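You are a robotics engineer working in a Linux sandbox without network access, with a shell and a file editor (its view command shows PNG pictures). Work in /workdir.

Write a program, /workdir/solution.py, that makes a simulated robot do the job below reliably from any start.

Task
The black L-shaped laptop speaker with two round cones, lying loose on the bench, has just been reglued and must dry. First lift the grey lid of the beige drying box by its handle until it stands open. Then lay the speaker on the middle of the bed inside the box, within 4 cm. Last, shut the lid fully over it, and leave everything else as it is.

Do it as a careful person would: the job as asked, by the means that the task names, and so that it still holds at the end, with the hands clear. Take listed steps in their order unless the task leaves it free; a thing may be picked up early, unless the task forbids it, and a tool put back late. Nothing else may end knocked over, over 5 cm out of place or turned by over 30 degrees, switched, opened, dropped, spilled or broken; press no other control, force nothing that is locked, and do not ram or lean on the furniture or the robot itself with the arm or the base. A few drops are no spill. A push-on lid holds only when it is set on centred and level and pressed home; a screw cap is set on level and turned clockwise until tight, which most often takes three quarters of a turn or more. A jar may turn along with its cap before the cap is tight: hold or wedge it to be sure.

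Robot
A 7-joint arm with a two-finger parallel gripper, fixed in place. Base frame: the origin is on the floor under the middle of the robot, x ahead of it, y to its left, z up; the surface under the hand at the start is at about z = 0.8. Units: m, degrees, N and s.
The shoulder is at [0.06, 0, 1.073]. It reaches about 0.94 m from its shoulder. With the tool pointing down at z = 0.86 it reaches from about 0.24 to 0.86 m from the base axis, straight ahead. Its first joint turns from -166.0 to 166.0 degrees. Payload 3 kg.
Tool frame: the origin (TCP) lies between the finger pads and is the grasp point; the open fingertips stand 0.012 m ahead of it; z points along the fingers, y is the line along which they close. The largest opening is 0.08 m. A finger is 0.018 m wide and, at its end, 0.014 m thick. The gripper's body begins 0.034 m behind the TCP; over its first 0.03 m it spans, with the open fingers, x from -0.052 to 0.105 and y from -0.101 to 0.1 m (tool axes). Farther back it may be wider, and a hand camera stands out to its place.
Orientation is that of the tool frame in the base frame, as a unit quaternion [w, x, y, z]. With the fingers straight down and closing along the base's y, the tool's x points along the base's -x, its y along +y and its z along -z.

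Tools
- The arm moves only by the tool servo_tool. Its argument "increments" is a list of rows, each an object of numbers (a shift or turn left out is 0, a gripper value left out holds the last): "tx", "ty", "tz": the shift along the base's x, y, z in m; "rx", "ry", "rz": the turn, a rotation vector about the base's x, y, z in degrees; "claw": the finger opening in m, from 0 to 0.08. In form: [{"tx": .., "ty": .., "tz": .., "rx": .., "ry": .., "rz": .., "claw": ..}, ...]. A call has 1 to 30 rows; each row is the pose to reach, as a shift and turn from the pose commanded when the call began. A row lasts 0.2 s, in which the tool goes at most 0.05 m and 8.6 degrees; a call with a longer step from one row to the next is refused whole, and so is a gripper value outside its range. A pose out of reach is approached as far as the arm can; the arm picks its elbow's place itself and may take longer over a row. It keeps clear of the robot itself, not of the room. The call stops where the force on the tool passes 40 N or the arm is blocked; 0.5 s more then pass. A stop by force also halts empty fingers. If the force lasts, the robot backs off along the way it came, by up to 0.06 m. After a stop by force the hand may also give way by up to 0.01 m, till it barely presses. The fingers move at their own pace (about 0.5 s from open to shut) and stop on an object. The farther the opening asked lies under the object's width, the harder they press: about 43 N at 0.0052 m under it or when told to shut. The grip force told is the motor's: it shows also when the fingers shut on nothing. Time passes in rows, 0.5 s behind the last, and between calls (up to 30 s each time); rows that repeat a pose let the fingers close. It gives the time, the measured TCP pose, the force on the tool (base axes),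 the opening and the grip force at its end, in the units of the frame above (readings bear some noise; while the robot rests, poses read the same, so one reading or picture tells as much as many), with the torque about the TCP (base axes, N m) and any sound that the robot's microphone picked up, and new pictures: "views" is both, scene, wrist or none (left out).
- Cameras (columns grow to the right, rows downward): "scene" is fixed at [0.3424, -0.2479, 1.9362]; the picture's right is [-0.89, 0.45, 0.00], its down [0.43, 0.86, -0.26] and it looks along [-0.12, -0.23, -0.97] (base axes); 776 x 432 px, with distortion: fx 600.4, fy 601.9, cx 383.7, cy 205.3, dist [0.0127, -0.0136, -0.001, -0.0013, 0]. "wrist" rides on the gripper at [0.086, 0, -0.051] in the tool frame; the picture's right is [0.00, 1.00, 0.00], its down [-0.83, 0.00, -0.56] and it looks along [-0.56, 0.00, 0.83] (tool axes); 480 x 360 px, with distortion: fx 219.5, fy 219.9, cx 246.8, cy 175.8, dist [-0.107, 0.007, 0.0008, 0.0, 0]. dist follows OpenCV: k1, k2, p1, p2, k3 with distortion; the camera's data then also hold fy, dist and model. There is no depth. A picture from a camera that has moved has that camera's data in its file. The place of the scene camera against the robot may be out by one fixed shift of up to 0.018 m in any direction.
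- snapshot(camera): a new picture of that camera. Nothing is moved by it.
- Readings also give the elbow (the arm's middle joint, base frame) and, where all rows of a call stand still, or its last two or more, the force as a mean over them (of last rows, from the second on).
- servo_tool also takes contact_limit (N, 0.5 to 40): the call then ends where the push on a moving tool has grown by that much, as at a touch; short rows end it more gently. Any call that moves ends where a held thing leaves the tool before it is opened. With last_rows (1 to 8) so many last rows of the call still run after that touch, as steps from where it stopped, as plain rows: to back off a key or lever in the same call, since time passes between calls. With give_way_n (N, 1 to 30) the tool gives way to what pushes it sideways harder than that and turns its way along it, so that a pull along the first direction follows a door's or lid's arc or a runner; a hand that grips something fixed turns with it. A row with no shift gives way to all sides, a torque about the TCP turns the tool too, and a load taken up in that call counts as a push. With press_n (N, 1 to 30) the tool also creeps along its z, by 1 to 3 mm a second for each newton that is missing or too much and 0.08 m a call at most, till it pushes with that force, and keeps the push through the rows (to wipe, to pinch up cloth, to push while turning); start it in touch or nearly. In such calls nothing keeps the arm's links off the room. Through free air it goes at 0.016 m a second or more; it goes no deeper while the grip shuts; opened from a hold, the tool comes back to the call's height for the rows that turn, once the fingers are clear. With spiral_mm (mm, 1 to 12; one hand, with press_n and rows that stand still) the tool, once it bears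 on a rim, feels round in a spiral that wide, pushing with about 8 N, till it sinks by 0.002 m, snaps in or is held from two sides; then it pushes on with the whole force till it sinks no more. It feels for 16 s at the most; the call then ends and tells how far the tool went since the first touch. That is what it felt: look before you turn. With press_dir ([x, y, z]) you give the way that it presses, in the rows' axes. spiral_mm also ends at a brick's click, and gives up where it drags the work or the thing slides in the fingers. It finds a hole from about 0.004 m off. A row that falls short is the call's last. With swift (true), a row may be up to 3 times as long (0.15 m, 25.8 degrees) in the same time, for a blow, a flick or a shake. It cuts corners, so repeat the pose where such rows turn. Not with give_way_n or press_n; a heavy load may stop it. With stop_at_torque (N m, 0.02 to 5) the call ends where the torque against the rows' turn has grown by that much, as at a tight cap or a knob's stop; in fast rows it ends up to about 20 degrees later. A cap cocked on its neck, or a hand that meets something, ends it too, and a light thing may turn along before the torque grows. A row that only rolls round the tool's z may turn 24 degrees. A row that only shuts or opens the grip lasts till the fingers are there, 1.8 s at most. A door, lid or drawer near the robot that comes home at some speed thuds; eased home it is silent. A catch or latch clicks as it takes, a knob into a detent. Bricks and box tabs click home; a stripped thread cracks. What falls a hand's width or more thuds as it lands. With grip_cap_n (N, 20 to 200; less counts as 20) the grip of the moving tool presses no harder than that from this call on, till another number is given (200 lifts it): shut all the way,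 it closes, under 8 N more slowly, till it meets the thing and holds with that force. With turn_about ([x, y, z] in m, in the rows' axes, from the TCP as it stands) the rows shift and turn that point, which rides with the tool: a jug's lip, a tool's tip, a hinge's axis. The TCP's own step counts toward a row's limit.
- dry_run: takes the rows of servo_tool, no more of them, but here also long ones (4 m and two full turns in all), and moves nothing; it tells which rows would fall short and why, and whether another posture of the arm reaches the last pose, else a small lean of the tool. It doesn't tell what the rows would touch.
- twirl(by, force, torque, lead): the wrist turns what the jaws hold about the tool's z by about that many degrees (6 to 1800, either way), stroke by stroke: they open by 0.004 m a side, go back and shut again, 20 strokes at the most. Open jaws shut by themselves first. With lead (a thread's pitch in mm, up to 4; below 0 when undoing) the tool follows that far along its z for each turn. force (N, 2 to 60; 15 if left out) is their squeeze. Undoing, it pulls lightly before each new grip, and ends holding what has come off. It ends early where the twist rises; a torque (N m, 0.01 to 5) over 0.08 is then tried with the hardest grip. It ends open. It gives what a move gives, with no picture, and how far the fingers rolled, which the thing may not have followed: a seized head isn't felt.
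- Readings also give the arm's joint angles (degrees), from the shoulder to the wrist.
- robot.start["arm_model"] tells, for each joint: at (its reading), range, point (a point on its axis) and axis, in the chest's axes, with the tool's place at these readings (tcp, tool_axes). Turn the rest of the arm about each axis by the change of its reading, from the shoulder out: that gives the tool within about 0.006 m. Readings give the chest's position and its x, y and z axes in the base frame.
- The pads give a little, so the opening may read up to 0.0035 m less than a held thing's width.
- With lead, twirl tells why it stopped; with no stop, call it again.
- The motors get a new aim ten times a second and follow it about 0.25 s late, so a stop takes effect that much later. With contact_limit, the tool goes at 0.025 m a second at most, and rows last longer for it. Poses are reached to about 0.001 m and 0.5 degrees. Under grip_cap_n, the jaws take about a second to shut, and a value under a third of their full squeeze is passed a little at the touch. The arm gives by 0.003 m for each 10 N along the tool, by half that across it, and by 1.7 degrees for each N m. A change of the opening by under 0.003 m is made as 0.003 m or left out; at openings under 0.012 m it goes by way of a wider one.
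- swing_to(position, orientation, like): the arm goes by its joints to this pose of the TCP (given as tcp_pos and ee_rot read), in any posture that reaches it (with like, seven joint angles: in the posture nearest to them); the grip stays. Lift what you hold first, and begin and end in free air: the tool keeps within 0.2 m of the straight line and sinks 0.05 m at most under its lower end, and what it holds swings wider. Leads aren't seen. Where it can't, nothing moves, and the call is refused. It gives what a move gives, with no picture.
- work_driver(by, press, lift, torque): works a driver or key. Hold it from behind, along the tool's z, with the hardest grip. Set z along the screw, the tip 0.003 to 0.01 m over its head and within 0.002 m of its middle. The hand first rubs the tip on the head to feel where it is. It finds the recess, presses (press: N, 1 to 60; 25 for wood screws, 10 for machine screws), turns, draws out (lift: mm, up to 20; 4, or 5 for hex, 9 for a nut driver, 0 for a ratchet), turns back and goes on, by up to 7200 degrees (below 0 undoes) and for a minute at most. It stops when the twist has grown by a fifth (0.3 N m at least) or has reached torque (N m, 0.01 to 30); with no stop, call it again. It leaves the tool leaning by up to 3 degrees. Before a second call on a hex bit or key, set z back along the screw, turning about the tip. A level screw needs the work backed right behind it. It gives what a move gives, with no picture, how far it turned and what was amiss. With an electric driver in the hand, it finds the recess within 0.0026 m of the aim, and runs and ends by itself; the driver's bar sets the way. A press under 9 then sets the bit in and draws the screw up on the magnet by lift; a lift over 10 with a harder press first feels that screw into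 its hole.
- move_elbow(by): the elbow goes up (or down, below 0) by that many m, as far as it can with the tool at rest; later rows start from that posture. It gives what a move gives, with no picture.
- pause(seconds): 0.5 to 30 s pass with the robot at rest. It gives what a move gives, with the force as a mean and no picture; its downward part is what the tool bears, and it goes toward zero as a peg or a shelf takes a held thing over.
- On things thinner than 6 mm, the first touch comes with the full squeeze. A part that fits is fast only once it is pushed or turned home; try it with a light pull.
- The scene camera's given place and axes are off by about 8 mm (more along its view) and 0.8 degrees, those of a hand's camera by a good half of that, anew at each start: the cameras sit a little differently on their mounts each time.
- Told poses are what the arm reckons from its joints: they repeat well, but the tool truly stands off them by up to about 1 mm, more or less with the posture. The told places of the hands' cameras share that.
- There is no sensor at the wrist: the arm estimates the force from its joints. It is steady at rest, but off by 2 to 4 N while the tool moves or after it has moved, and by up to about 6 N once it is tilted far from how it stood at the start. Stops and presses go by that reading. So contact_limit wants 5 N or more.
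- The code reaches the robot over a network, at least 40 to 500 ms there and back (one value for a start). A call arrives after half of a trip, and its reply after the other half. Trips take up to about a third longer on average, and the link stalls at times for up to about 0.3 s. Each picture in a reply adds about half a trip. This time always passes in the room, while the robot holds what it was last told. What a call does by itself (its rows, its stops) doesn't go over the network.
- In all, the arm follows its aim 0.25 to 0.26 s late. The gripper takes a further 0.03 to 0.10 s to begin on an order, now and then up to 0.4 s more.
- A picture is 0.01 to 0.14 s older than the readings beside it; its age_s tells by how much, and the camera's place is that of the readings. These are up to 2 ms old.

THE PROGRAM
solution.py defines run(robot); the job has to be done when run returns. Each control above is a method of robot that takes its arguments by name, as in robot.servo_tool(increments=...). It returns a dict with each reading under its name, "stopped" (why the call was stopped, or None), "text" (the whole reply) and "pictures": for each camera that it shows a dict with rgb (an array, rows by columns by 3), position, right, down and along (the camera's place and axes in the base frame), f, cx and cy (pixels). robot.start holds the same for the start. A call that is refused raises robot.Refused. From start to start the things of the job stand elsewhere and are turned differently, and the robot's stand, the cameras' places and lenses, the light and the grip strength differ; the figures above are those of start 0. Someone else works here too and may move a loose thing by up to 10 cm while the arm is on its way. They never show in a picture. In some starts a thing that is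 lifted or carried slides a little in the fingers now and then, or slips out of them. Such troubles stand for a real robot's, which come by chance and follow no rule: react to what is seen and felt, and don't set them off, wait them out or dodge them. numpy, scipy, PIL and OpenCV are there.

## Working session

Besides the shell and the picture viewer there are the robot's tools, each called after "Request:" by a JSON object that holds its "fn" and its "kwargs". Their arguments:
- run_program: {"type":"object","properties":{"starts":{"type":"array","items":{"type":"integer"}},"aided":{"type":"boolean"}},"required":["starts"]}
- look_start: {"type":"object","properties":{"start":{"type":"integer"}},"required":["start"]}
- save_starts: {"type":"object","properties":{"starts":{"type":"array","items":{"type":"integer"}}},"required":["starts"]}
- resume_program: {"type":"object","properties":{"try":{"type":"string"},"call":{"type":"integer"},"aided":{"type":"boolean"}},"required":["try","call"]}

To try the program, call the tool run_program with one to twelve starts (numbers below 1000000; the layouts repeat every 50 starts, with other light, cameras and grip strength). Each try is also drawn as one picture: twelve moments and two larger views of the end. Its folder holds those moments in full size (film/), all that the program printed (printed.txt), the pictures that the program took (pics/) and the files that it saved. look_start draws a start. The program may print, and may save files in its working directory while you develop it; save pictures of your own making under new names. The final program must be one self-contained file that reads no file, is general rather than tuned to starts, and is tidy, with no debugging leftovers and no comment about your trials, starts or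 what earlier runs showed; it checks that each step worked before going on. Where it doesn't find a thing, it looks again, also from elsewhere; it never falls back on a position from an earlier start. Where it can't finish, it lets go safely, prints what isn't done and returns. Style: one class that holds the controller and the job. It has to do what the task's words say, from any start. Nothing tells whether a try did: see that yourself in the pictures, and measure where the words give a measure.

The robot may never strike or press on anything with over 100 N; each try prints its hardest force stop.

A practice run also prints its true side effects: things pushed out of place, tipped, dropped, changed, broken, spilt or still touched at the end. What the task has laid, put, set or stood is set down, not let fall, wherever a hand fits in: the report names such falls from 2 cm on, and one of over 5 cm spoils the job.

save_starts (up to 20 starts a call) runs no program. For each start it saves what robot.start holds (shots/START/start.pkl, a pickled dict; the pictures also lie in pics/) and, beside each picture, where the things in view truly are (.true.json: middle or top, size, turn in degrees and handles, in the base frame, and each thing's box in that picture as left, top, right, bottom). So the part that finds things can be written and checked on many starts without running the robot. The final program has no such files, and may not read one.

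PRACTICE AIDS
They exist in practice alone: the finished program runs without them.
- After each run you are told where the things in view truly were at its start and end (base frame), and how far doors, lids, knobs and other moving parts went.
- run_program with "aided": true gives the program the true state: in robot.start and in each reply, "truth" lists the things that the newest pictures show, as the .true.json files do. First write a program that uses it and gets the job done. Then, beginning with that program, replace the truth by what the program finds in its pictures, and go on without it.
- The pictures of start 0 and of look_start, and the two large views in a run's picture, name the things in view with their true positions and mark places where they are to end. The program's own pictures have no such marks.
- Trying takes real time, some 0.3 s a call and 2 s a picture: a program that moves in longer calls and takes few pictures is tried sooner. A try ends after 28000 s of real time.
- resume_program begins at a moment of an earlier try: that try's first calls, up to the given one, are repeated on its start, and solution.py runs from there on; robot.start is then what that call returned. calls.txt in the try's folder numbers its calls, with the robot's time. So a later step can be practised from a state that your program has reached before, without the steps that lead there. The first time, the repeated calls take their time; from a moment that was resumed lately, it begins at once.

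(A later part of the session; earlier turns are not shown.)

Request:
{"fn": "run_program", "kwargs": {"starts": [0,2,5,7,23,19], "aided": true}}

```text
start 0: the program ran to its end; ended at 261 s after 182 calls; force stops 0; side effects: none; picture: runs/009_start0/film.png
truly, at the start (base frame, m): glue drying box lid middle [0.494, -0.748, 0.866], turned to -0.0 degrees (shut 0.0, open 100.0); left-channel speaker middle [0.072, -0.287, 0.805], turned -169.0 degrees; glue drying box bed top [0.495, -0.749, 0.836], turned -135.0 degrees; index card middle [0.463, -0.3, 0.801], turned -45.0 degrees; rubber stamp middle [0.516, -0.396, 0.833], turned -135.0 degrees; fault note middle [0.41, -0.452, 0.802], turned -127.0 degrees
truly, at the end (base frame, m): glue drying box lid middle [0.538, -0.793, 0.923], turned to 98.0 degrees (shut 0.0, open 100.0); left-channel speaker middle [0.199, -0.457, 0.807], turned -133.0 degrees; glue drying box bed top [0.495, -0.749, 0.836], turned -135.0 degrees; bottom cover middle [0.32, -0.531, 0.802], turned -133.0 degrees; fault note middle [0.41, -0.452, 0.802], turned -127.0 degrees; index card middle [0.463, -0.3, 0.801], turned -45.0 degrees; screw tray middle [0.067, -0.711, 0.804], turned -135.0 degrees; right-hand laptop fan middle [-0.071, -0.594, 0.804], turned -135.0 degrees; right-hand fan wheel middle [-0.071, -0.594, 0.804], turned to -0.0 degrees (shut 0.0, open 360.0); rubber stamp middle [0.516, -0.396, 0.833], turned -135.0 degrees; battery link middle [0.06, -0.752, 0.804], turned -127.0 degrees; glue drying box power key middle [0.508, -0.617, 0.836], slid to -0.0 (shut 0.0, open 0.002); star driver middle [0.269, -0.827, 0.872], turned -135.0 degrees; ink pad middle [0.598, -0.392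, 0.805], turned -135.0 degrees; glue drying box middle [0.474, -0.728, 0.831], turned -135.0 degrees; five point driver middle [0.244, -0.852, 0.872], turned -135.0 degrees
truly, parts that move: glue drying box lid turns from 0 (shut) to 100 (open) degrees: -0 at the start, -0 to 98 on the way, 98 at the end; right-hand fan wheel turns from 0 (shut) to 360 (open) degrees: -0 at the start, -0 to -0 on the way, -0 at the end; glue drying box power key slides from 0 (shut) to 2 (open) mm: -0 at the start, -0 to -0 on the way, -0 at the end; desk lamp switch slides from 0 (shut) to 2 (open) mm: -0 at the start, -0 to -0 on the way, -0 at the end
!! Traceback (most recent call last):
  File "solution.py", line 800, in run
    try: job.run()
         ~~~~~~~^^
  File "solution.py", line 735, in run
    self.lay_speaker()
    ~~~~~~~~~~~~~~~~^^
  File "solution.py", line 730, in lay_speaker
    raise RuntimeError("the speaker could not be laid on the bed")
RuntimeError: the speaker could not be laid on the bed

END t 260.4 calls 182

start 2: the program ran to its end; ended at 219 s after 176 calls; force stops 0; side effects: none; picture: runs/009_start2/film.png
truly, at the start (base frame, m): glue drying box lid middle [0.07, -0.878, 0.866], turned to -0.0 degrees (shut 0.0, open 100.0); left-channel speaker middle [0.098, -0.282, 0.805], turned -174.0 degrees; glue drying box bed top [0.07, -0.88, 0.836], turned 180.0 degrees; right-hand fan wheel middle [-0.22, -0.37, 0.804], turned to -0.0 degrees (shut 0.0, open 360.0); right-hand laptop fan middle [-0.221, -0.37, 0.804], turned 180.0 degrees; screw tray middle [-0.205, -0.55, 0.804], turned 180.0 degrees
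truly, at the end (base frame, m): glue drying box lid middle [0.07, -0.941, 0.923], turned to 98.3 degrees (shut 0.0, open 100.0); left-channel speaker middle [0.075, -0.416, 0.805], turned -177.0 degrees; glue drying box bed top [0.07, -0.88, 0.836], turned 180.0 degrees; bottom cover middle [0.1, -0.601, 0.802], turned -178.0 degrees; fault note middle [0.22, -0.61, 0.802], turned -172.0 degrees; right-hand laptop fan middle [-0.221, -0.37, 0.804], turned 180.0 degrees; right-hand fan wheel middle [-0.22, -0.37, 0.804], turned to -0.0 degrees (shut 0.0, open 360.0); index card middle [0.365, -0.54, 0.801], turned -90.0 degrees; screw tray middle [-0.205, -0.55, 0.804], turned 180.0 degrees; rubber stamp middle [0.335, -0.645, 0.833], turned 180.0 degrees; battery link middle [-0.239, -0.574, 0.804], turned -172.0 degrees; glue drying box power key middle [0.173, -0.795, 0.836], slid to -0.0 (shut 0.0, open 0.002); ink pad middle [0.395, -0.7, 0.805], turned 180.0 degrees
truly, parts that move: glue drying box lid turns from 0 (shut) to 100 (open) degrees: -0 at the start, -0 to 98.3 on the way, 98.3 at the end; right-hand fan wheel turns from 0 (shut) to 360 (open) degrees: -0 at the start, -0 to -0 on the way, -0 at the end; glue drying box power key slides from 0 (shut) to 2 (open) mm: -0 at the start, -0 to -0 on the way, -0 at the end; desk lamp switch slides from 0 (shut) to 2 (open) mm: -0 at the start, -0 to -0 on the way, -0 at the end
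!! Traceback (most recent call last):
  File "solution.py", line 800, in run
    try: job.run()
         ~~~~~~~^^
  File "solution.py", line 735, in run
    self.lay_speaker()
    ~~~~~~~~~~~~~~~~^^
  File "solution.py", line 730, in lay_speaker
    raise RuntimeError("the speaker could not be laid on the bed")
RuntimeError: the speaker could not be laid on the bed

END t 219.4 calls 176

start 5: the program ran to its end; ended at 239 s after 153 calls; force stops 0; side effects: none; picture: runs/009_start5/film.png
truly, at the start (base frame, m): glue drying box lid middle [0.878, 0.32, 0.866], turned to -0.0 degrees (shut 0.0, open 100.0); left-channel speaker middle [0.25, 0.281, 0.805], turned -101.0 degrees; glue drying box bed top [0.88, 0.32, 0.836], turned -90.0 degrees; right-hand fan wheel middle [0.37, 0.03, 0.804], turned to -0.0 degrees (shut 0.0, open 360.0); right-hand laptop fan middle [0.37, 0.029, 0.804], turned -90.0 degrees; battery link middle [0.574, 0.011, 0.804], turned -82.0 degrees; screw tray middle [0.55, 0.045, 0.804], turned -90.0 degrees; laptop middle [0.613, -0.25, 0.813], turned -90.0 degrees; port board middle [0.682, -0.092, 0.817], turned -90.0 degrees; flat driver middle [0.776, -0.004, 0.872], turned -90.0 degrees; cross driver middle [0.776, 0.033, 0.872], turned -90.0 degrees; logic board middle [0.669, -0.274, 0.814], turned -90.0 degrees; five point driver middle [0.775, 0.069, 0.872], turned -90.0 degrees; star driver middle [0.775, 0.105, 0.872], turned -90.0 degrees
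truly, at the end (base frame, m): glue drying box lid middle [0.941, 0.32, 0.923], turned to 98.0 degrees (shut 0.0, open 100.0); left-channel speaker middle [0.675, 0.317, 0.808], turned -92.0 degrees; glue drying box bed top [0.88, 0.32, 0.836], turned -90.0 degrees; bottom cover middle [0.601, 0.351, 0.802], turned -88.0 degrees; fault note middle [0.61, 0.47, 0.802], turned -82.0 degrees; glue drying box power key middle [0.795, 0.423, 0.836], slid to -0.0 (shut 0.0, open 0.002); glue drying box middle [0.85, 0.32, 0.831], turned -90.0 degrees; star driver middle [0.775, 0.105, 0.872], turned -90.0 degrees; rubber stamp middle [0.645, 0.585, 0.833], turned -90.0 degrees; five point driver middle [0.775, 0.069, 0.872], turned -90.0 degrees; driver block middle [0.775, 0.05, 0.821], turned -90.0 degrees; index card middle [0.54, 0.615, 0.801], turned 0.0 degrees; screw tray middle [0.55, 0.045, 0.804], turned -90.0 degrees; cross driver middle [0.776, 0.033, 0.872], turned -90.0 degrees; ink pad middle [0.7, 0.645, 0.805], turned -90.0 degrees; desk lamp switch middle [0.908, 0.543, 0.822], slid to -0.0 (shut 0.0, open 0.002)
truly, parts that move: glue drying box lid turns from 0 (shut) to 100 (open) degrees: -0 at the start, -0 to 98 on the way, 98 at the end; right-hand fan wheel turns from 0 (shut) to 360 (open) degrees: -0 at the start, -0 to -0 on the way, -0 at the end; glue drying box power key slides from 0 (shut) to 2 (open) mm: -0 at the start, -0 to -0 on the way, -0 at the end; desk lamp switch slides from 0 (shut) to 2 (open) mm: -0 at the start, -0 to -0 on the way, -0 at the end
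!! Traceback (most recent call last):
  File "solution.py", line 800, in run
    try: job.run()
         ~~~~~~~^^
  File "solution.py", line 735, in run
    self.lay_speaker()
    ~~~~~~~~~~~~~~~~^^
  File "solution.py", line 730, in lay_speaker
    raise RuntimeError("the speaker could not be laid on the bed")
RuntimeError: the speaker could not be laid on the bed

END t 238.9 calls 153

start 7: the program ran to its end; ended at 189 s after 119 calls; force stops 0; side effects: left-channel speaker was let fall 3 cm into its place; picture: runs/009_start7/film.png
truly, at the start (base frame, m): glue drying box lid middle [0.847, -0.394, 0.866], turned to -0.0 degrees (shut 0.0, open 100.0); left-channel speaker middle [0.362, 0.015, 0.805], turned -141.0 degrees; glue drying box bed top [0.848, -0.395, 0.836], turned -135.0 degrees; laptop middle [0.257, -0.61, 0.813], turned -135.0 degrees; port board middle [0.417, -0.547, 0.817], turned -135.0 degrees; battery link middle [0.414, -0.398, 0.804], turned -127.0 degrees; laptop lid middle [0.256, -0.609, 0.802], turned to -0.0 degrees (shut 0.0, open 125.0); flat driver middle [0.546, -0.552, 0.872], turned -135.0 degrees; screw tray middle [0.421, -0.357, 0.804], turned -135.0 degrees; cross driver middle [0.573, -0.525, 0.872], turned -135.0 degrees; logic board middle [0.279, -0.667, 0.814], turned -135.0 degrees; five point driver middle [0.597, -0.499, 0.872], turned -135.0 degrees; right-hand fan wheel middle [0.283, -0.24, 0.804], turned to -0.0 degrees (shut 0.0, open 360.0); right-hand laptop fan middle [0.282, -0.241, 0.804], turned -135.0 degrees; star driver middle [0.623, -0.473, 0.872], turned -135.0 degrees; driver block middle [0.583, -0.513, 0.821], turned -135.0 degrees
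truly, at the end (base frame, m): glue drying box lid middle [0.891, -0.438, 0.923], turned to 96.4 degrees (shut 0.0, open 100.0); left-channel speaker middle [0.831, -0.378, 0.856], turned -142.0 degrees; glue drying box bed top [0.848, -0.395, 0.836], turned -135.0 degrees; glue drying box power key middle [0.861, -0.263, 0.836], slid to -0.0 (shut 0.0, open 0.002); glue drying box middle [0.827, -0.375, 0.831], turned -135.0 degrees; glue drying box cord middle [0.947, -0.484, 0.861]; glue drying box plug middle [0.967, -0.514, 1.04], turned -135.0 degrees; desk lamp middle [1.008, -0.174, 1.028], turned -135.0 degrees; desk lamp switch middle [1.026, -0.258, 0.822], slid to -0.0 (shut 0.0, open 0.002); star driver middle [0.623, -0.473, 0.872], turned -135.0 degrees; bottom cover middle [0.673, -0.177, 0.802], turned -133.0 degrees; five point driver middle [0.597, -0.499, 0.872], turned -135.0 degrees; fault note middle [0.764, -0.099, 0.802], turned -127.0 degrees; rubber stamp middle [0.87, -0.042, 0.833], turned -135.0 degrees; cross driver middle [0.573, -0.525, 0.872], turned -135.0 degrees; driver block middle [0.583, -0.513, 0.821], turned -135.0 degrees
truly, parts that move: glue drying box lid turns from 0 (shut) to 100 (open) degrees: -0 at the start, -0 to 96.4 on the way, 96.4 at the end; laptop lid turns from 0 (shut) to 125 (open) degrees: -0 at the start, -0 to -0 on the way, -0 at the end; right-hand fan wheel turns from 0 (shut) to 360 (open) degrees: -0 at the start, -0 to -0 on the way, -0 at the end; glue drying box power key slides from 0 (shut) to 2 (open) mm: -0 at the start, -0 to -0 on the way, -0 at the end; desk lamp switch slides from 0 (shut) to 2 (open) mm: -0 at the start, -0 to -0 on the way, -0 at the end
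  return _methods._mean(a, axis=axis, dtype=dtype,
  ret = ret.dtype.type(ret / rcount)
!! Traceback (most recent call last):
  File "solution.py", line 800, in run
    try: job.run()
         ~~~~~~~^^
  File "solution.py", line 735, in run
    self.lay_speaker()
    ~~~~~~~~~~~~~~~~^^
  File "solution.py", line 725, in lay_speaker
    self.find_speaker()
    ~~~~~~~~~~~~~~~~~^^
  File "solution.py", line 622, in find_speaker
    raise RuntimeError("the speaker was not found")
RuntimeError: the speaker was not found

END t 187.9 calls 119

start 23: the program ran to its end; ended at 579 s after 342 calls; force stops 0; side effects: none; picture: runs/009_start23/film.png
truly, at the start (base frame, m): glue drying box lid middle [0.17, -0.878, 0.866], turned to -0.0 degrees (shut 0.0, open 100.0); left-channel speaker middle [0.019, -0.295, 0.805], turned 113.0 degrees; glue drying box bed top [0.17, -0.88, 0.836], turned 180.0 degrees; battery link middle [-0.139, -0.574, 0.804], turned -172.0 degrees; screw tray middle [-0.105, -0.55, 0.804], turned -180.0 degrees; flat driver middle [-0.154, -0.776, 0.872], turned -180.0 degrees; right-hand fan wheel middle [-0.12, -0.37, 0.804], turned to -0.0 degrees (shut 0.0, open 360.0); right-hand laptop fan middle [-0.121, -0.37, 0.804], turned -180.0 degrees; cross driver middle [-0.117, -0.776, 0.872], turned 180.0 degrees; five point driver middle [-0.081, -0.775, 0.872], turned -180.0 degrees; star driver middle [-0.045, -0.775, 0.872], turned -180.0 degrees; port board middle [-0.242, -0.682, 0.817], turned 180.0 degrees; driver block middle [-0.1, -0.775, 0.821], turned -180.0 degrees; laptop middle [-0.4, -0.613, 0.813], turned 180.0 degrees
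truly, at the end (base frame, m): glue drying box lid middle [0.17, -0.938, 0.923], turned to 94.7 degrees (shut 0.0, open 100.0); left-channel speaker middle [0.172, -0.415, 0.805], turned 179.0 degrees; glue drying box bed top [0.17, -0.88, 0.836], turned -180.0 degrees; bottom cover middle [0.2, -0.601, 0.802], turned -178.0 degrees; fault note middle [0.32, -0.61, 0.802], turned -172.0 degrees; right-hand laptop fan middle [-0.121, -0.37, 0.804], turned -180.0 degrees; right-hand fan wheel middle [-0.12, -0.37, 0.804], turned to -0.0 degrees (shut 0.0, open 360.0); index card middle [0.465, -0.54, 0.801], turned -90.0 degrees; screw tray middle [-0.105, -0.55, 0.804], turned -180.0 degrees; rubber stamp middle [0.435, -0.645, 0.833], turned -180.0 degrees; battery link middle [-0.139, -0.574, 0.804], turned -172.0 degrees; glue drying box power key middle [0.273, -0.795, 0.836], slid to -0.0 (shut 0.0, open 0.002); ink pad middle [0.495, -0.7, 0.805], turned -180.0 degrees; star driver middle [-0.045, -0.775, 0.872], turned -180.0 degrees
truly, parts that move: glue drying box lid turns from 0 (shut) to 100 (open) degrees: -0 at the start, -0 to 94.7 on the way, 94.7 at the end; right-hand fan wheel turns from 0 (shut) to 360 (open) degrees: -0 at the start, -0 to -0 on the way, -0 at the end; glue drying box power key slides from 0 (shut) to 2 (open) mm: -0 at the start, -0 to -0 on the way, -0 at the end; desk lamp switch slides from 0 (shut) to 2 (open) mm: -0 at the start, -0 to -0 on the way, -0 at the end; kitchen scale tare button slides from 0 (shut) to 2 (open) mm: -0 at the start, -0 to -0 on the way, -0 at the end; laptop lid turns from 0 (shut) to 125 (open) degrees: -0 at the start, -0 to -0 on the way, -0 at the end
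!! Traceback (most recent call last):
  File "solution.py", line 800, in run
    try: job.run()
         ~~~~~~~^^
  File "solution.py", line 735, in run
    self.lay_speaker()
    ~~~~~~~~~~~~~~~~^^
  File "solution.py", line 730, in lay_speaker
    raise RuntimeError("the speaker could not be laid on the bed")
RuntimeError: the speaker could not be laid on the bed

END t 578.9 calls 342

start 19: the program ran to its end; ended at 93 s after 64 calls; force stops 0; side effects: none; picture: runs/009_start19/film.png
truly, at the start (base frame, m): glue drying box lid middle [0.878, 0.12, 0.866], turned to -0.0 degrees (shut 0.0, open 100.0); left-channel speaker middle [0.38, 0.201, 0.805], turned -85.0 degrees; glue drying box bed top [0.88, 0.12, 0.836], turned -90.0 degrees; bottom cover middle [0.601, 0.15, 0.802], turned -88.0 degrees; right-hand laptop fan middle [0.37, -0.171, 0.804], turned -90.0 degrees; right-hand fan wheel middle [0.37, -0.17, 0.804], turned to -0.0 degrees (shut 0.0, open 360.0); fault note middle [0.61, 0.27, 0.802], turned -82.0 degrees; screw tray middle [0.55, -0.155, 0.804], turned -90.0 degrees
truly, at the end (base frame, m): glue drying box lid middle [0.905, 0.12, 0.915], turned to 60.1 degrees (shut 0.0, open 100.0); left-channel speaker middle [0.38, 0.201, 0.805], turned -85.0 degrees; glue drying box bed top [0.88, 0.12, 0.836], turned -90.0 degrees; bottom cover middle [0.601, 0.15, 0.802], turned -88.0 degrees; glue drying box power key middle [0.795, 0.223, 0.836], slid to -0.0 (shut 0.0, open 0.002); glue drying box middle [0.85, 0.12, 0.831], turned -90.0 degrees; star driver middle [0.775, -0.095, 0.872], turned -90.0 degrees; fault note middle [0.61, 0.27, 0.802], turned -82.0 degrees; five point driver middle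 [0.775, -0.131, 0.872], turned -90.0 degrees; cross driver middle [0.776, -0.167, 0.872], turned -90.0 degrees; driver block middle [0.775, -0.15, 0.821], turned -90.0 degrees; rubber stamp middle [0.645, 0.385, 0.833], turned -90.0 degrees; glue drying box cord middle [1.012, 0.127, 0.861]; flat driver middle [0.776, -0.204, 0.872], turned -90.0 degrees; screw tray middle [0.55, -0.155, 0.804], turned -90.0 degrees; desk lamp switch middle [0.908, 0.343, 0.822], slid to -0.0 (shut 0.0, open 0.002)
truly, parts that move: glue drying box lid turns from 0 (shut) to 100 (open) degrees: -0 at the start, -0 to 60.1 on the way, 60.1 at the end; right-hand fan wheel turns from 0 (shut) to 360 (open) degrees: -0 at the start, -0 to -0 on the way, -0 at the end; glue drying box power key slides from 0 (shut) to 2 (open) mm: -0 at the start, -0 to -0 on the way, -0 at the end; desk lamp switch slides from 0 (shut) to 2 (open) mm: -0 at the start, -0 to -0 on the way, -0 at the end
!! Traceback (most recent call last):
  File "solution.py", line 800, in run
    try: job.run()
         ~~~~~~~^^
  File "solution.py", line 734, in run
    self.open_lid()
    ~~~~~~~~~~~~~^^
  File "solution.py", line 539, in open_lid
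    raise RuntimeError("the lid would not stand open")
RuntimeError: the lid would not stand open

END t 93.1 calls 64
```

```bash
cd /workdir && for s in 19 7; do echo == $s; cut -c1-250 runs/009_start$s/log.txt | head -40; done; for s in 0 2; do echo == $s; cut -c1-200 runs/009_start$s/log.txt | head -28; done
```

```text
== 19
#10 survey True coarse err [-20.1  15.    0. ] [0. 0. 0.] fine err [-0.3 -0.2  1.4] [0.  0.  0.1] mount [-0.0011 -0.0016  0.0055  0.0635  0.1824 -0.0804]
#13 t=23.8 lid True 0.0 true -0.0 err [-0.1 -0.1  1.4] [0.  0.  0.1]
   #17 servo_tool t=36.4 stopped=None F=[-0.9, 2.6, -7.1] p=[0.8935, 0.12, 0.9609] q=[2.5, 47.1, 6.2, 78.9, -28.8, 16.3, -59.4]
#22 t=41.7 lid True 49.5 true 52.3 err [-0.7 -0.1  1.4] [0. 0. 0.]
   #24 servo_tool t=45.8 stopped=stopped in row 5: the force on the tool changed by as much as was asked; the commanded pose now lies on the row's line, as far along as the tool got F=[0.5, 0.9, 0.5] p=[0.8291, 0.1195, 0.9356] q=[6.5, 38.5, -0.7, 97.
   #24 move short: err [  0.4  -0.6 -20.3] [-0.1 -0.2  0. ] q=[6.5, 38.5, -0.7, 97.2, -35.8, 5.5, -49.5]
#28 t=49.2 lid True 50.3 true 53.2 err [-0.5 -0.   1.4] [0.  0.  0.1]
   #30 servo_tool t=53.1 stopped=stopped in row 5: the force on the tool changed by as much as was asked; the commanded pose now lies on the row's line, as far along as the tool got F=[-3.3, 1.3, 2.4] p=[0.8302, 0.1202, 0.9364] q=[7.0, 38.6, -1.1, 96
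   #30 move short: err [ -0.3  -0.5 -20.5] [0.1 0.2 0.1] q=[7.0, 38.6, -1.1, 96.8, -36.7, 5.9, -48.3]
#34 t=56.5 lid True 51.9 true 54.7 err [-0.6  0.3  1.4] [0.  0.  0.1]
   #36 servo_tool t=60.4 stopped=stopped in row 5: the force on the tool changed by as much as was asked; the commanded pose now lies on the row's line, as far along as the tool got F=[-0.5, 2.9, 1.4] p=[0.833, 0.1199, 0.939] q=[5.0, 38.8, 1.3, 96.0,
   #36 move short: err [  0.2  -1.5 -20.7] [ 0.3 -0.1 -0.4] q=[5.0, 38.8, 1.3, 96.0, -36.3, 7.3, -50.2]
#40 t=63.9 lid True 53.3 true 56.1 err [-0.6  0.1  1.4] [0.  0.  0.1]
   #42 servo_tool t=67.8 stopped=stopped in row 5: the force on the tool changed by as much as was asked; the commanded pose now lies on the row's line, as far along as the tool got F=[-2.8, 1.3, 1.4] p=[0.8337, 0.1201, 0.9405] q=[4.2, 38.8, 2.6, 95.
   #42 move short: err [ -0.1  -0.5 -21.6] [-0.1  0.1  0.3] q=[4.2, 38.8, 2.6, 95.5, -35.9, 9.0, -50.2]
#46 t=71.3 lid True 54.1 true 57.1 err [-0.8  0.2  1.4] [0.  0.  0.1]
   #48 servo_tool t=75.1 stopped=stopped in row 5: the force on the tool changed by as much as was asked; the commanded pose now lies on the row's line, as far along as the tool got F=[-2.2, 2.3, 0.8] p=[0.835, 0.1208, 0.9411] q=[3.2, 38.9, 3.9, 95.0
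   #48 move short: err [ -0.7  -0.5 -21.2] [ 0.1 -0.1  0.1] q=[3.2, 38.9, 3.9, 95.0, -36.2, 9.5, -50.9]
#52 t=78.5 lid True 55.2 true 57.9 err [-0.9  0.2  1.4] [0.  0.  0.1]
   #54 servo_tool t=82.4 stopped=stopped in row 5: the force on the tool changed by as much as was asked; the commanded pose now lies on the row's line, as far along as the tool got F=[-2.3, 1.9, -0.1] p=[0.8369, 0.1202, 0.9426] q=[2.4, 39.1, 4.9, 94
   #54 move short: err [ -0.1  -1.1 -21.3] [ 0.3 -0.   0. ] q=[2.4, 39.1, 4.9, 94.4, -36.3, 10.4, -51.2]
#58 t=85.9 lid True 56.1 true 59.2 err [-0.7 -0.1  1.4] [0.  0.  0.1]
   #60 servo_tool t=89.7 stopped=stopped in row 5: the force on the tool changed by as much as was asked; the commanded pose now lies on the row's line, as far along as the tool got F=[-0.6, -0.4, 1.2] p=[0.838, 0.1193, 0.9436] q=[1.4, 39.2, 6.0, 94.
   #60 move short: err [  0.6  -0.7 -21.6] [ 0.1 -0.1  0. ] q=[1.4, 39.2, 6.0, 94.0, -36.2, 11.4, -51.9]
#64 t=93.1 lid True 57.3 true 60.1 err [-0.5  0.2  1.4] [0.  0.  0.1]
!! Traceback (most recent call last):
  File "solution.py", line 800, in run
    try: job.run()
         ~~~~~~~^^
  File "solution.py", line 734, in run
    self.open_lid()
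    ~~~~~~~~~~~~~^^
  File "solution.py", line 539, in open_lid
    raise RuntimeError("the lid would not stand open")
RuntimeError: the lid would not stand open

END t 93.1 calls 64
== 7
#10 survey True coarse err [-6.8  1.4  0. ] [0. 0. 3.] fine err [-0.1  0.7  2. ] [0.  0.  0.1] mount [-0.0003  0.0036  0.0061  0.0217 -0.1568 -0.241 ]
#13 t=27.7 lid True 0.3 true -0.0 err [0.2 0.5 2. ] [0. 0. 0.]
   #17 servo_tool t=40.9 stopped=None F=[-3.1, 1.3, -6.3] p=[0.8587, -0.4055, 0.9617] q=[-35.7, 63.3, 19.2, 50.2, -46.6, 35.3, -45.9]
#22 t=46.7 lid True 52.2 true 52.6 err [-0.5  0.2  2. ] [ 0.  0. -0.]
#29 t=59.0 lid True 75.7 true 75.8 err [0.1 0.8 2. ] [0. 0. 0.]
#35 t=70.2 lid True 95.1 true 96.4 err [-0.1  0.5  2. ] [0. 0. 0.]
#38 look_on_bench 0.99 at [-0.633 -0.054 -0.002] chg [-0.2  1.6  0. ] [0.  0.  2.4] err [1.4 0.3 0.3] [ 0.   0.  -0.6] 0
#41 still_there 0.91 at [-0.634 -0.054 -0.002] chg [-1.2 -0.4  0.5] [-0.3 -0.4  0.6] err [ 0.2 -0.1  0.8] [-0.3 -0.4 -0. ] 0
#44 still_there 0.49 at [-0.633 -0.057 -0.001] chg [ 1.5 -2.9  0.2] [ 0.5 -0.1 -0.9] err [ 1.7 -3.   1. ] [ 0.2 -0.5 -0.9] 0
#47 still_held 0.47 at [-0.639 -0.055  0.026] chg [-5.3  1.   2.7] [-0.7  0.7  0.1] err [-4.5 -2.6  2. ] [-0.4  0.3  0.2] 0
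#50 still_held 0.41 at [-0.457 -0.001  0.024] chg [ 3.2 -0.2 -1.7] [-0.3 -2.2 -1. ] err [-1.1 -2.4  1.9] [-0.2 -2.1 -0.9] 1
   #52 servo_tool t=98.3 stopped=stopped in row 6: the force on the tool changed by as much as was asked; the commanded pose now lies on the row's line, as far along as the tool got F=[-1.3, 0.6, 1.0] p=[0.5203, -0.0394, 0.8176] q=[-130.0, -24.3, 136
   #52 move short: err [-0.4  0.  -2.2] [-0.1 -0.3  0.1] q=[-130.0, -24.3, 136.6, 149.3, 30.1, 4.4, 30.9]
#57 look_on_bench 0.98 at [-0.459  0.003 -0.002] chg [-0.6  1.3  0. ] [ 0.   0.  -1.1] err [0.6 1.  0.3] [0.  0.  0.9] 0
#60 still_there 0.93 at [-0.458  0.002 -0.002] chg [ 0.2 -1.6 -0.1] [-0.4 -0.4 -1.1] err [ 0.8 -0.6  0.2] [-0.4 -0.4 -0.2] 0
#63 still_there 0.48 at [-0.457  0.003 -0.002] chg [1.3 1.2 0.2] [ 0.  -1.4 -1. ] err [2.  0.6 0.5] [-0.3 -1.8 -1.2] 0
#66 still_held 0.46 at [-0.465  0.002  0.021] chg [-7.4 -0.8 -1.7] [-1.  -8.7 -0.5] err [-5.9 -0.1 -1.3] [ -1.4 -10.6  -1.8] 0
#69 still_held 0.42 at [-0.46   0.001  0.026] chg [0.3 0.7 1.1] [ 1.1  4.8 -0.1] err [-6.6  0.6  0.4] [ 0.9  4.8 -0.9] 11
#76 look_on_bench 0.98 at [-0.453 -0.    -0.002] chg [-1.9 -0.6  0. ] [ 0.   0.  -0.9] err [0.6 0.3 0.3] [0.  0.  1.1] 0
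#79 still_there 0.91 at [-0.454 -0.    -0.001] chg [-1.1 -0.1  0.9] [ 0.4 -0.2  0.6] err [-0.5  0.2  1.2] [ 0.4 -0.2  1.7] 0
#82 still_there 0.42 at [-0.454 -0.003 -0.001] chg [ 0.2 -2.8  0.2] [ 0.3 -0.6  1.6] err [-0.2 -2.6  1.4] [ 0.6 -0.8  3.3] 0
#85 still_held 0.45 at [-0.449 -0.003  0.024] chg [ 5.   0.2 -0.3] [-0.1 -1.2  0.3] err [ 4.5 -2.3 -0.2] [ 0.5 -2.   2.6] 0
#88 still_held 0.48 at [-0.418  0.003  0.03 ] chg [-1.3  2.7 -0.2] [ 0.1 -0.3  0.7] err [3.5 0.3 0.5] [-1.  -8.2  4. ] 6
#91 still_held 0.51 at [-0.183 -0.     0.03 ] chg [ 2.3  0.2 -0.9] [ 0.1  0.4 -0.4] err [ 6.6  0.6 -0.3] [-0.9 -8.5  3.6] 7
   #92 move short: err [ 34.9  -4.1 -14.7] [-0.1 -0.   0.1] q=[-163.6, -89.7, 93.5, 63.2, 85.2, 63.7, 6.0]
#98 look_in_box nan at [ 0.002 -0.     0.036] chg [ 0. -0.  0.] [ 0.  0. -0.] err [ 26.8   3.8 -12.7] [0. 0. 9.] 27
#101 look_on_bench 0.25 at [-0.055  0.11  -0.002] chg [ 2.6 -2.8  0. ] [0.  0.  0.6] err [-42.8 106.6 -50.7] [ 0.   0.  16.6] 27
#101 look_on_bench 0.22 at [-0.064 -0.095 -0.002] chg [3.5 2.7 0. ] [0.  0.  8.7] err [-26.6 -98.5 -50.7] [  -0.    -0.  -173.3] 27
#101 look_on_bench 0.30 at [ 0.016  0.042 -0.002] chg [-2.7  0.8  0. ] [ 0.   0.  -2.8] err [ 35.9  47.2 -50.7] [ 0.   0.  -4.8] 27
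#104 look_on_bench 0.37 at [-0.719  0.036 -0.002] chg [-5.9  1.2  0. ] [  0.    0.  -10.3] err [-693.4  -48.4  -50.7] [0.  0.  5.7] 27
#104 look_on_bench 0.34 at [-0.105 -0.233 -0.002] chg [ 7.  -8.8  0. ] [ 0.   0.  -5.4] err [ -50.6 -240.3  -50.7] [ 0.   0.  10.6] 27
#104 look_on_bench 0.16 at [-0.503 -0.285 -0.002] chg [ 2.2 -2.9  0. ] [0.  0.  2.1] err [-439.7 -340.8  -50.7] [  0.    0.  150.1] 27
#107 look_on_bench 0.24 at [-0.371 -0.023 -0.002] chg [ 1.6 10.4  0. ] [ 0.   0.  -1.7] err [-341.   -64.5  -50.7] [ 0.   0.  -9.7] 27
#107 look_on_bench 0.18 at [-0.38   0.172 -0.002] chg [-1.2 -8.8  0. ] [0.  0.  8.4] err [-373.1  127.8  -50.7] [ 0.   0.  -5.6] 27
#107 look_on_bench 0.24 at [-0.718 -0.07  -0.002] chg [ 3.6 10.   0. ] [0.  0.  2.7] err [-678.9 -153.7  -50.7] [  0.    0.  168.7] 27
#110 look_on_bench 0.25 at [-0.716 -0.634 -0.002] chg [ 4.3 -0.7  0. ] [ 0.   0.  -0.2] err [-608.8 -713.   -50.7] [  0.    0.  171.8] 27
#110 look_on_bench 0.19 at [-0.504 -0.287 -0.002] chg [ 3.2 -1.1  0. ] [0.  0.  5.5] err [-440.4 -342.9  -50.7] [  0.    0.  153.5] 27
#110 look_on_bench 0.22 at [-0.359 -0.448 -0.002] chg [-3.  -6.8  0. ] [0.  0.  6.3] err [-276.2 -485.3  -50.7] [ 0.   0.  -1.7] 27
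#113 look_on_bench 0.26 at [-0.033 -0.08  -0.002] chg [-0.  -1.5  0. ] [0.  0.  3.7] err [  1.6 -80.  -50.7] [  -0.    -0.  -178.3] 27
#113 look_on_bench 0.37 at [-0.052 -0.006 -0.002] chg [-3.1 -3.7  0. ] [0.  0.  5.3] err [-26.   -9.  -50.7] [0.  0.  3.3] 27
== 0
#10 survey True coarse err [-13.7  14.2   0. ] [0. 0. 3.] fine err [-0.3  0.1  1.6] [0.  0.  0.1] mount [-0.0064  0.0048 -0.0118  0.0487  0.4099 -0.24  ]
#13 t=27.1 lid True 0.2 true -0.0 err [-0.1 -0.1  1.6] [0. 0. 0.]
   #17 servo_tool t=40.9 stopped=None F=[2.9, 1.6, -7.8] p=[0.5041, -0.7588, 0.9609] q=[-63.5, 55.5, 5.7, 63.7, 15.6, 23.0, -118.8]
#22 t=47.2 lid True 49.6 true 52.2 err [-0.5  0.1  1.6] [0. 0. 0.]
   #24 servo_tool t=51.7 stopped=stopped in row 5: the force on the tool changed by as much as was asked; the commanded pose now lies on the row's line, as far along as the tool got F=[3.3, 1.1, -0.6]
   #24 move short: err [  1.1  -1.3 -19.8] [ 0.1 -0.  -0.2] q=[-68.9, 45.3, 11.1, 86.3, 21.4, 11.4, -128.6]
#28 t=55.8 lid True 50.8 true 53.4 err [-0.5  0.3  1.6] [0.  0.  0.1]
   #30 servo_tool t=60.6 stopped=stopped in row 5: the force on the tool changed by as much as was asked; the commanded pose now lies on the row's line, as far along as the tool got F=[1.7, 0.0, 2.7] 
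   #30 move short: err [  0.    0.1 -20.3] [ 0.2 -0.  -0.1] q=[-69.5, 45.3, 11.8, 86.3, 19.4, 11.6, -126.8]
#34 t=64.6 lid True 54.4 true 54.4 err [-0.2  0.2  1.6] [0.  0.  0.1]
#41 t=78.5 lid True 81.0 true 81.1 err [ 0.  -0.1  1.6] [0.  0.  0.1]
#47 t=89.7 lid True 96.8 true 98.0 err [-0.1 -0.3  1.6] [0.  0.  0.1]
#50 look_on_bench 0.97 at [-0.626  0.027 -0.002] chg [-0.3 -1.8  0. ] [ 0.   0.  -0.8] err [ 0.9 -1.8  0.3] [0.  0.  0.2] 0
#57 still_there 0.86 at [-0.627  0.029 -0.   ] chg [-1.5  1.1  1.3] [-0.3 -0.4  0.3] err [-0.6 -0.8  1.6] [-0.3 -0.4  0.5] 0
#60 still_there 0.57 at [-0.625  0.029 -0.001] chg [ 1.4  1.  -1. ] [-0.2 -0.6 -1.4] err [0.8 0.2 0.6] [-0.6 -1.  -0.9] 0
#63 still_held 0.61 at [-0.626  0.031  0.026] chg [-1.6  0.8  2. ] [0.3 1.9 0.4] err [-1.   1.2  1.6] [-0.2  1.1 -0.6] 0
#66 still_held 0.58 at [-0.462 -0.     0.025] chg [-1.4 -0.   0.5] [0.3 0.3 0.2] err [-1.9  1.   2.1] [0.1 0.  0.2] 1
   #68 servo_tool t=122.0 stopped=stopped in row 6: the force on the tool changed by as much as was asked; the commanded pose now lies on the row's line, as far along as the tool got F=[0.6, -1.8, -0.
   #68 move short: err [-0.6 -0.1 -3.1] [ 0.3 -0.2 -0. ] q=[-163.4, -73.8, 100.7, 146.4, 91.4, 69.8, -78.0]
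#73 look_on_bench 0.98 at [-0.458 -0.003 -0.002] chg [-0.3 -0.6  0. ] [ 0.   0.  -2.6] err [-0.5 -1.7  0.3] [0.  0.  0.4] 0
#76 still_there 0.88 at [-0.458 -0.003 -0.001] chg [-0.2 -0.1  0.4] [-0.4 -0.9 -0.1] err [-0.7 -1.8  0.7] [-0.4 -0.9  0.3] 0
#79 still_there 0.55 at [-0.455 -0.003 -0.002] chg [ 3.3  0.1 -0.5] [-0.   0.  -2.1] err [ 2.6 -1.7  0.3] [-0.4 -0.9 -1.8] 0
#82 still_held 0.55 at [-0.458 -0.002  0.024] chg [-3.2  1.   0.9] [0.  0.2 0.8] err [0.  0.1 1. ] [-0.2 -0.5 -1.9] 0
#85 still_held 0.55 at [-0.419  0.001  0.025] chg [-0.9  0.9  0.3] [0.1 0.1 1.2] err [-0.8  1.5  0.8] [-0.1  0.2  0.1] 1
#92 look_on_bench 0.83 at [-0.421 -0.002 -0.002] chg [ 0.  -0.3  0. ] [ 0.   0.  -0.9] err [ 0.6 -0.4 -0.7] [ 0.   0.  -0.9] 4
#95 still_there 0.85 at [-0.422 -0.002 -0.   ] chg [-0.5 -0.8  1.4] [ 0.7 -1.6 -2.1] err [ 0.  -1.2  0.7] [ 0.7 -1.6 -2.9] 4
#98 still_there 0.49 at [-0.419 -0.002 -0.001] chg [ 3.   0.5 -0.5] [ 2.1 -1.1  0.6] err [ 3.  -0.8  0.3] [ 2.8 -2.8 -2.4] 4
   #100 servo_tool t=161.3 stopped=stopped in row 4: the held thing left the tool; the commanded pose is now the measured one F=[0.6, -1.8, -2.0] p=[0.1899, -0.4243, 0.8413] q=[-161.9, -70.6, 97.7, 14
== 2
#10 survey True coarse err [4.9 9.9 0. ] [ 0.  0. -0.] fine err [0.1 0.5 1.6] [0.  0.  0.1] mount [ 0.0028 -0.0016 -0.0014  0.3603 -0.3836 -0.6588]
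#13 t=25.6 lid True 0.3 true -0.0 err [0.5 0.  1.6] [0. 0. 0.]
#22 t=43.2 lid True 49.2 true 51.9 err [0.1 0.5 1.6] [0. 0. 0.]
   #24 servo_tool t=47.1 stopped=stopped in row 5: the force on the tool changed by as much as was asked; the commanded pose now lies on the row's line, as far along as the tool got F=[-0.4, -0.8, 1.0
   #24 move short: err [  1.4  -0.5 -20.8] [ 0.1 -0.1 -0.2] q=[-113.8, 52.3, 29.5, 80.3, -56.1, 17.3, -53.9]
#28 t=50.5 lid True 50.3 true 53.0 err [-0.1  0.1  1.6] [ 0.  0. -0.]
   #30 servo_tool t=54.3 stopped=stopped in row 5: the force on the tool changed by as much as was asked; the commanded pose now lies on the row's line, as far along as the tool got F=[-0.8, -0.5, 0.8
   #30 move short: err [ -0.4  -0.3 -21.5] [-0.1  0.1  0.3] q=[-112.7, 51.8, 28.2, 80.0, -53.6, 17.7, -54.9]
#34 t=57.8 lid True 51.1 true 53.8 err [-0.2  0.2  1.6] [ 0.  0. -0.]
   #36 servo_tool t=61.6 stopped=stopped in row 5: the force on the tool changed by as much as was asked; the commanded pose now lies on the row's line, as far along as the tool got F=[1.5, -0.7, 1.6]
   #36 move short: err [ -0.6  -0.9 -21.4] [0.1 0.  0.1] q=[-111.8, 51.6, 27.2, 79.8, -51.4, 17.3, -56.5]
#40 t=65.1 lid True 54.5 true 54.9 err [-0.2  0.1  1.6] [ 0.  0. -0.]
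#47 t=76.5 lid True 77.7 true 78.0 err [ 0.1 -0.   1.6] [0.  0.  0.1]
#53 t=86.8 lid True 96.5 true 98.3 err [ 0.3 -0.   1.6] [0.  0.  0.1]
#56 look_on_bench 0.97 at [-0.597  0.028 -0.002] chg [-2.  -0.8  0. ] [0.  0.  0.2] err [ 0.9 -1.2  0.3] [0.  0.  0.2] 0
#63 still_there 0.87 at [-0.599  0.028 -0.002] chg [-1.2  0.1  0. ] [0.  0.1 0.4] err [-0.4 -1.1  0.3] [0.  0.1 0.6] 0
#66 still_there 0.58 at [-0.594  0.028 -0.003] chg [ 4.3 -0.  -1.4] [-1.1 -0.7 -3.1] err [ 3.9 -1.1 -1. ] [-1.1 -0.6 -2.5] 0
   #68 servo_tool t=104.9 stopped=stopped in row 4: the held thing left the tool; the commanded pose is now the measured one F=[-1.7, 0.7, 1.6] p=[0.1123, -0.2584, 0.838] q=[-138.1, -51.7, 88.0, 172.7
   #68 move short: err [0.  0.3 0.4] [-0.  0. -0.] q=[-138.1, -51.7, 88.0, 172.7, 82.2, 52.5, -38.7]
#73 look_on_bench 0.97 at [-0.602  0.027 -0.002] chg [-1.6 -1.1  0. ] [ 0.   0.  -0.1] err [ 0.4 -1.6  0.3] [0.  0.  0.9] 0
#80 still_there 0.87 at [-0.603  0.027 -0.002] chg [-0.9  0.3 -0. ] [ 0.1 -0.2 -0.3] err [-0.4 -1.2  0.3] [ 0.1 -0.2  0.6] 0
#83 still_there 0.53 at [-0.6    0.027 -0.002] chg [ 2.4 -0.6 -0.4] [-0.1  0.2 -1.1] err [ 2.  -1.8 -0.1] [-0.   0.  -0.5] 0
#86 still_held 0.58 at [-0.603  0.029  0.025] chg [-2.5  1.8  1. ] [-0.   1.2  0.3] err [-1.3  0.   0.6] [-0.1  1.3 -0.3] 0
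#93 look_on_bench 0.98 at [-0.601  0.027 -0.002] chg [-2.1 -1.6  0. ] [ 0.   0.  -0.1] err [-0.3 -0.9  0.3] [0.  0.  0.9] 0
#100 still_there 0.88 at [-0.601  0.027 -0.002] chg [ 0.1 -0.3 -0.5] [-0.   0.  -0.2] err [-0.2 -1.2 -0.2] [-0.   0.   0.6] 0
#103 still_there 0.58 at [-0.598  0.027 -0.003] chg [ 3.8  0.6 -1.1] [-1.1 -0.9 -2.5] err [ 3.7 -0.6 -1.4] [-1.2 -0.9 -1.9] 0
#106 still_held 0.59 at [-0.6    0.027  0.023] chg [-2.7 -0.1  1.7] [0.2 1.  1.2] err [ 0.9 -0.7 -0.1] [-0.7  0.1 -1.8] 0
#113 look_on_bench 0.96 at [-0.606  0.026 -0.002] chg [ 0.4 -1.   0. ] [ 0.  0. -1.] err [ 0.4 -0.6  0.3] [ 0.  0. -0.] 0
```

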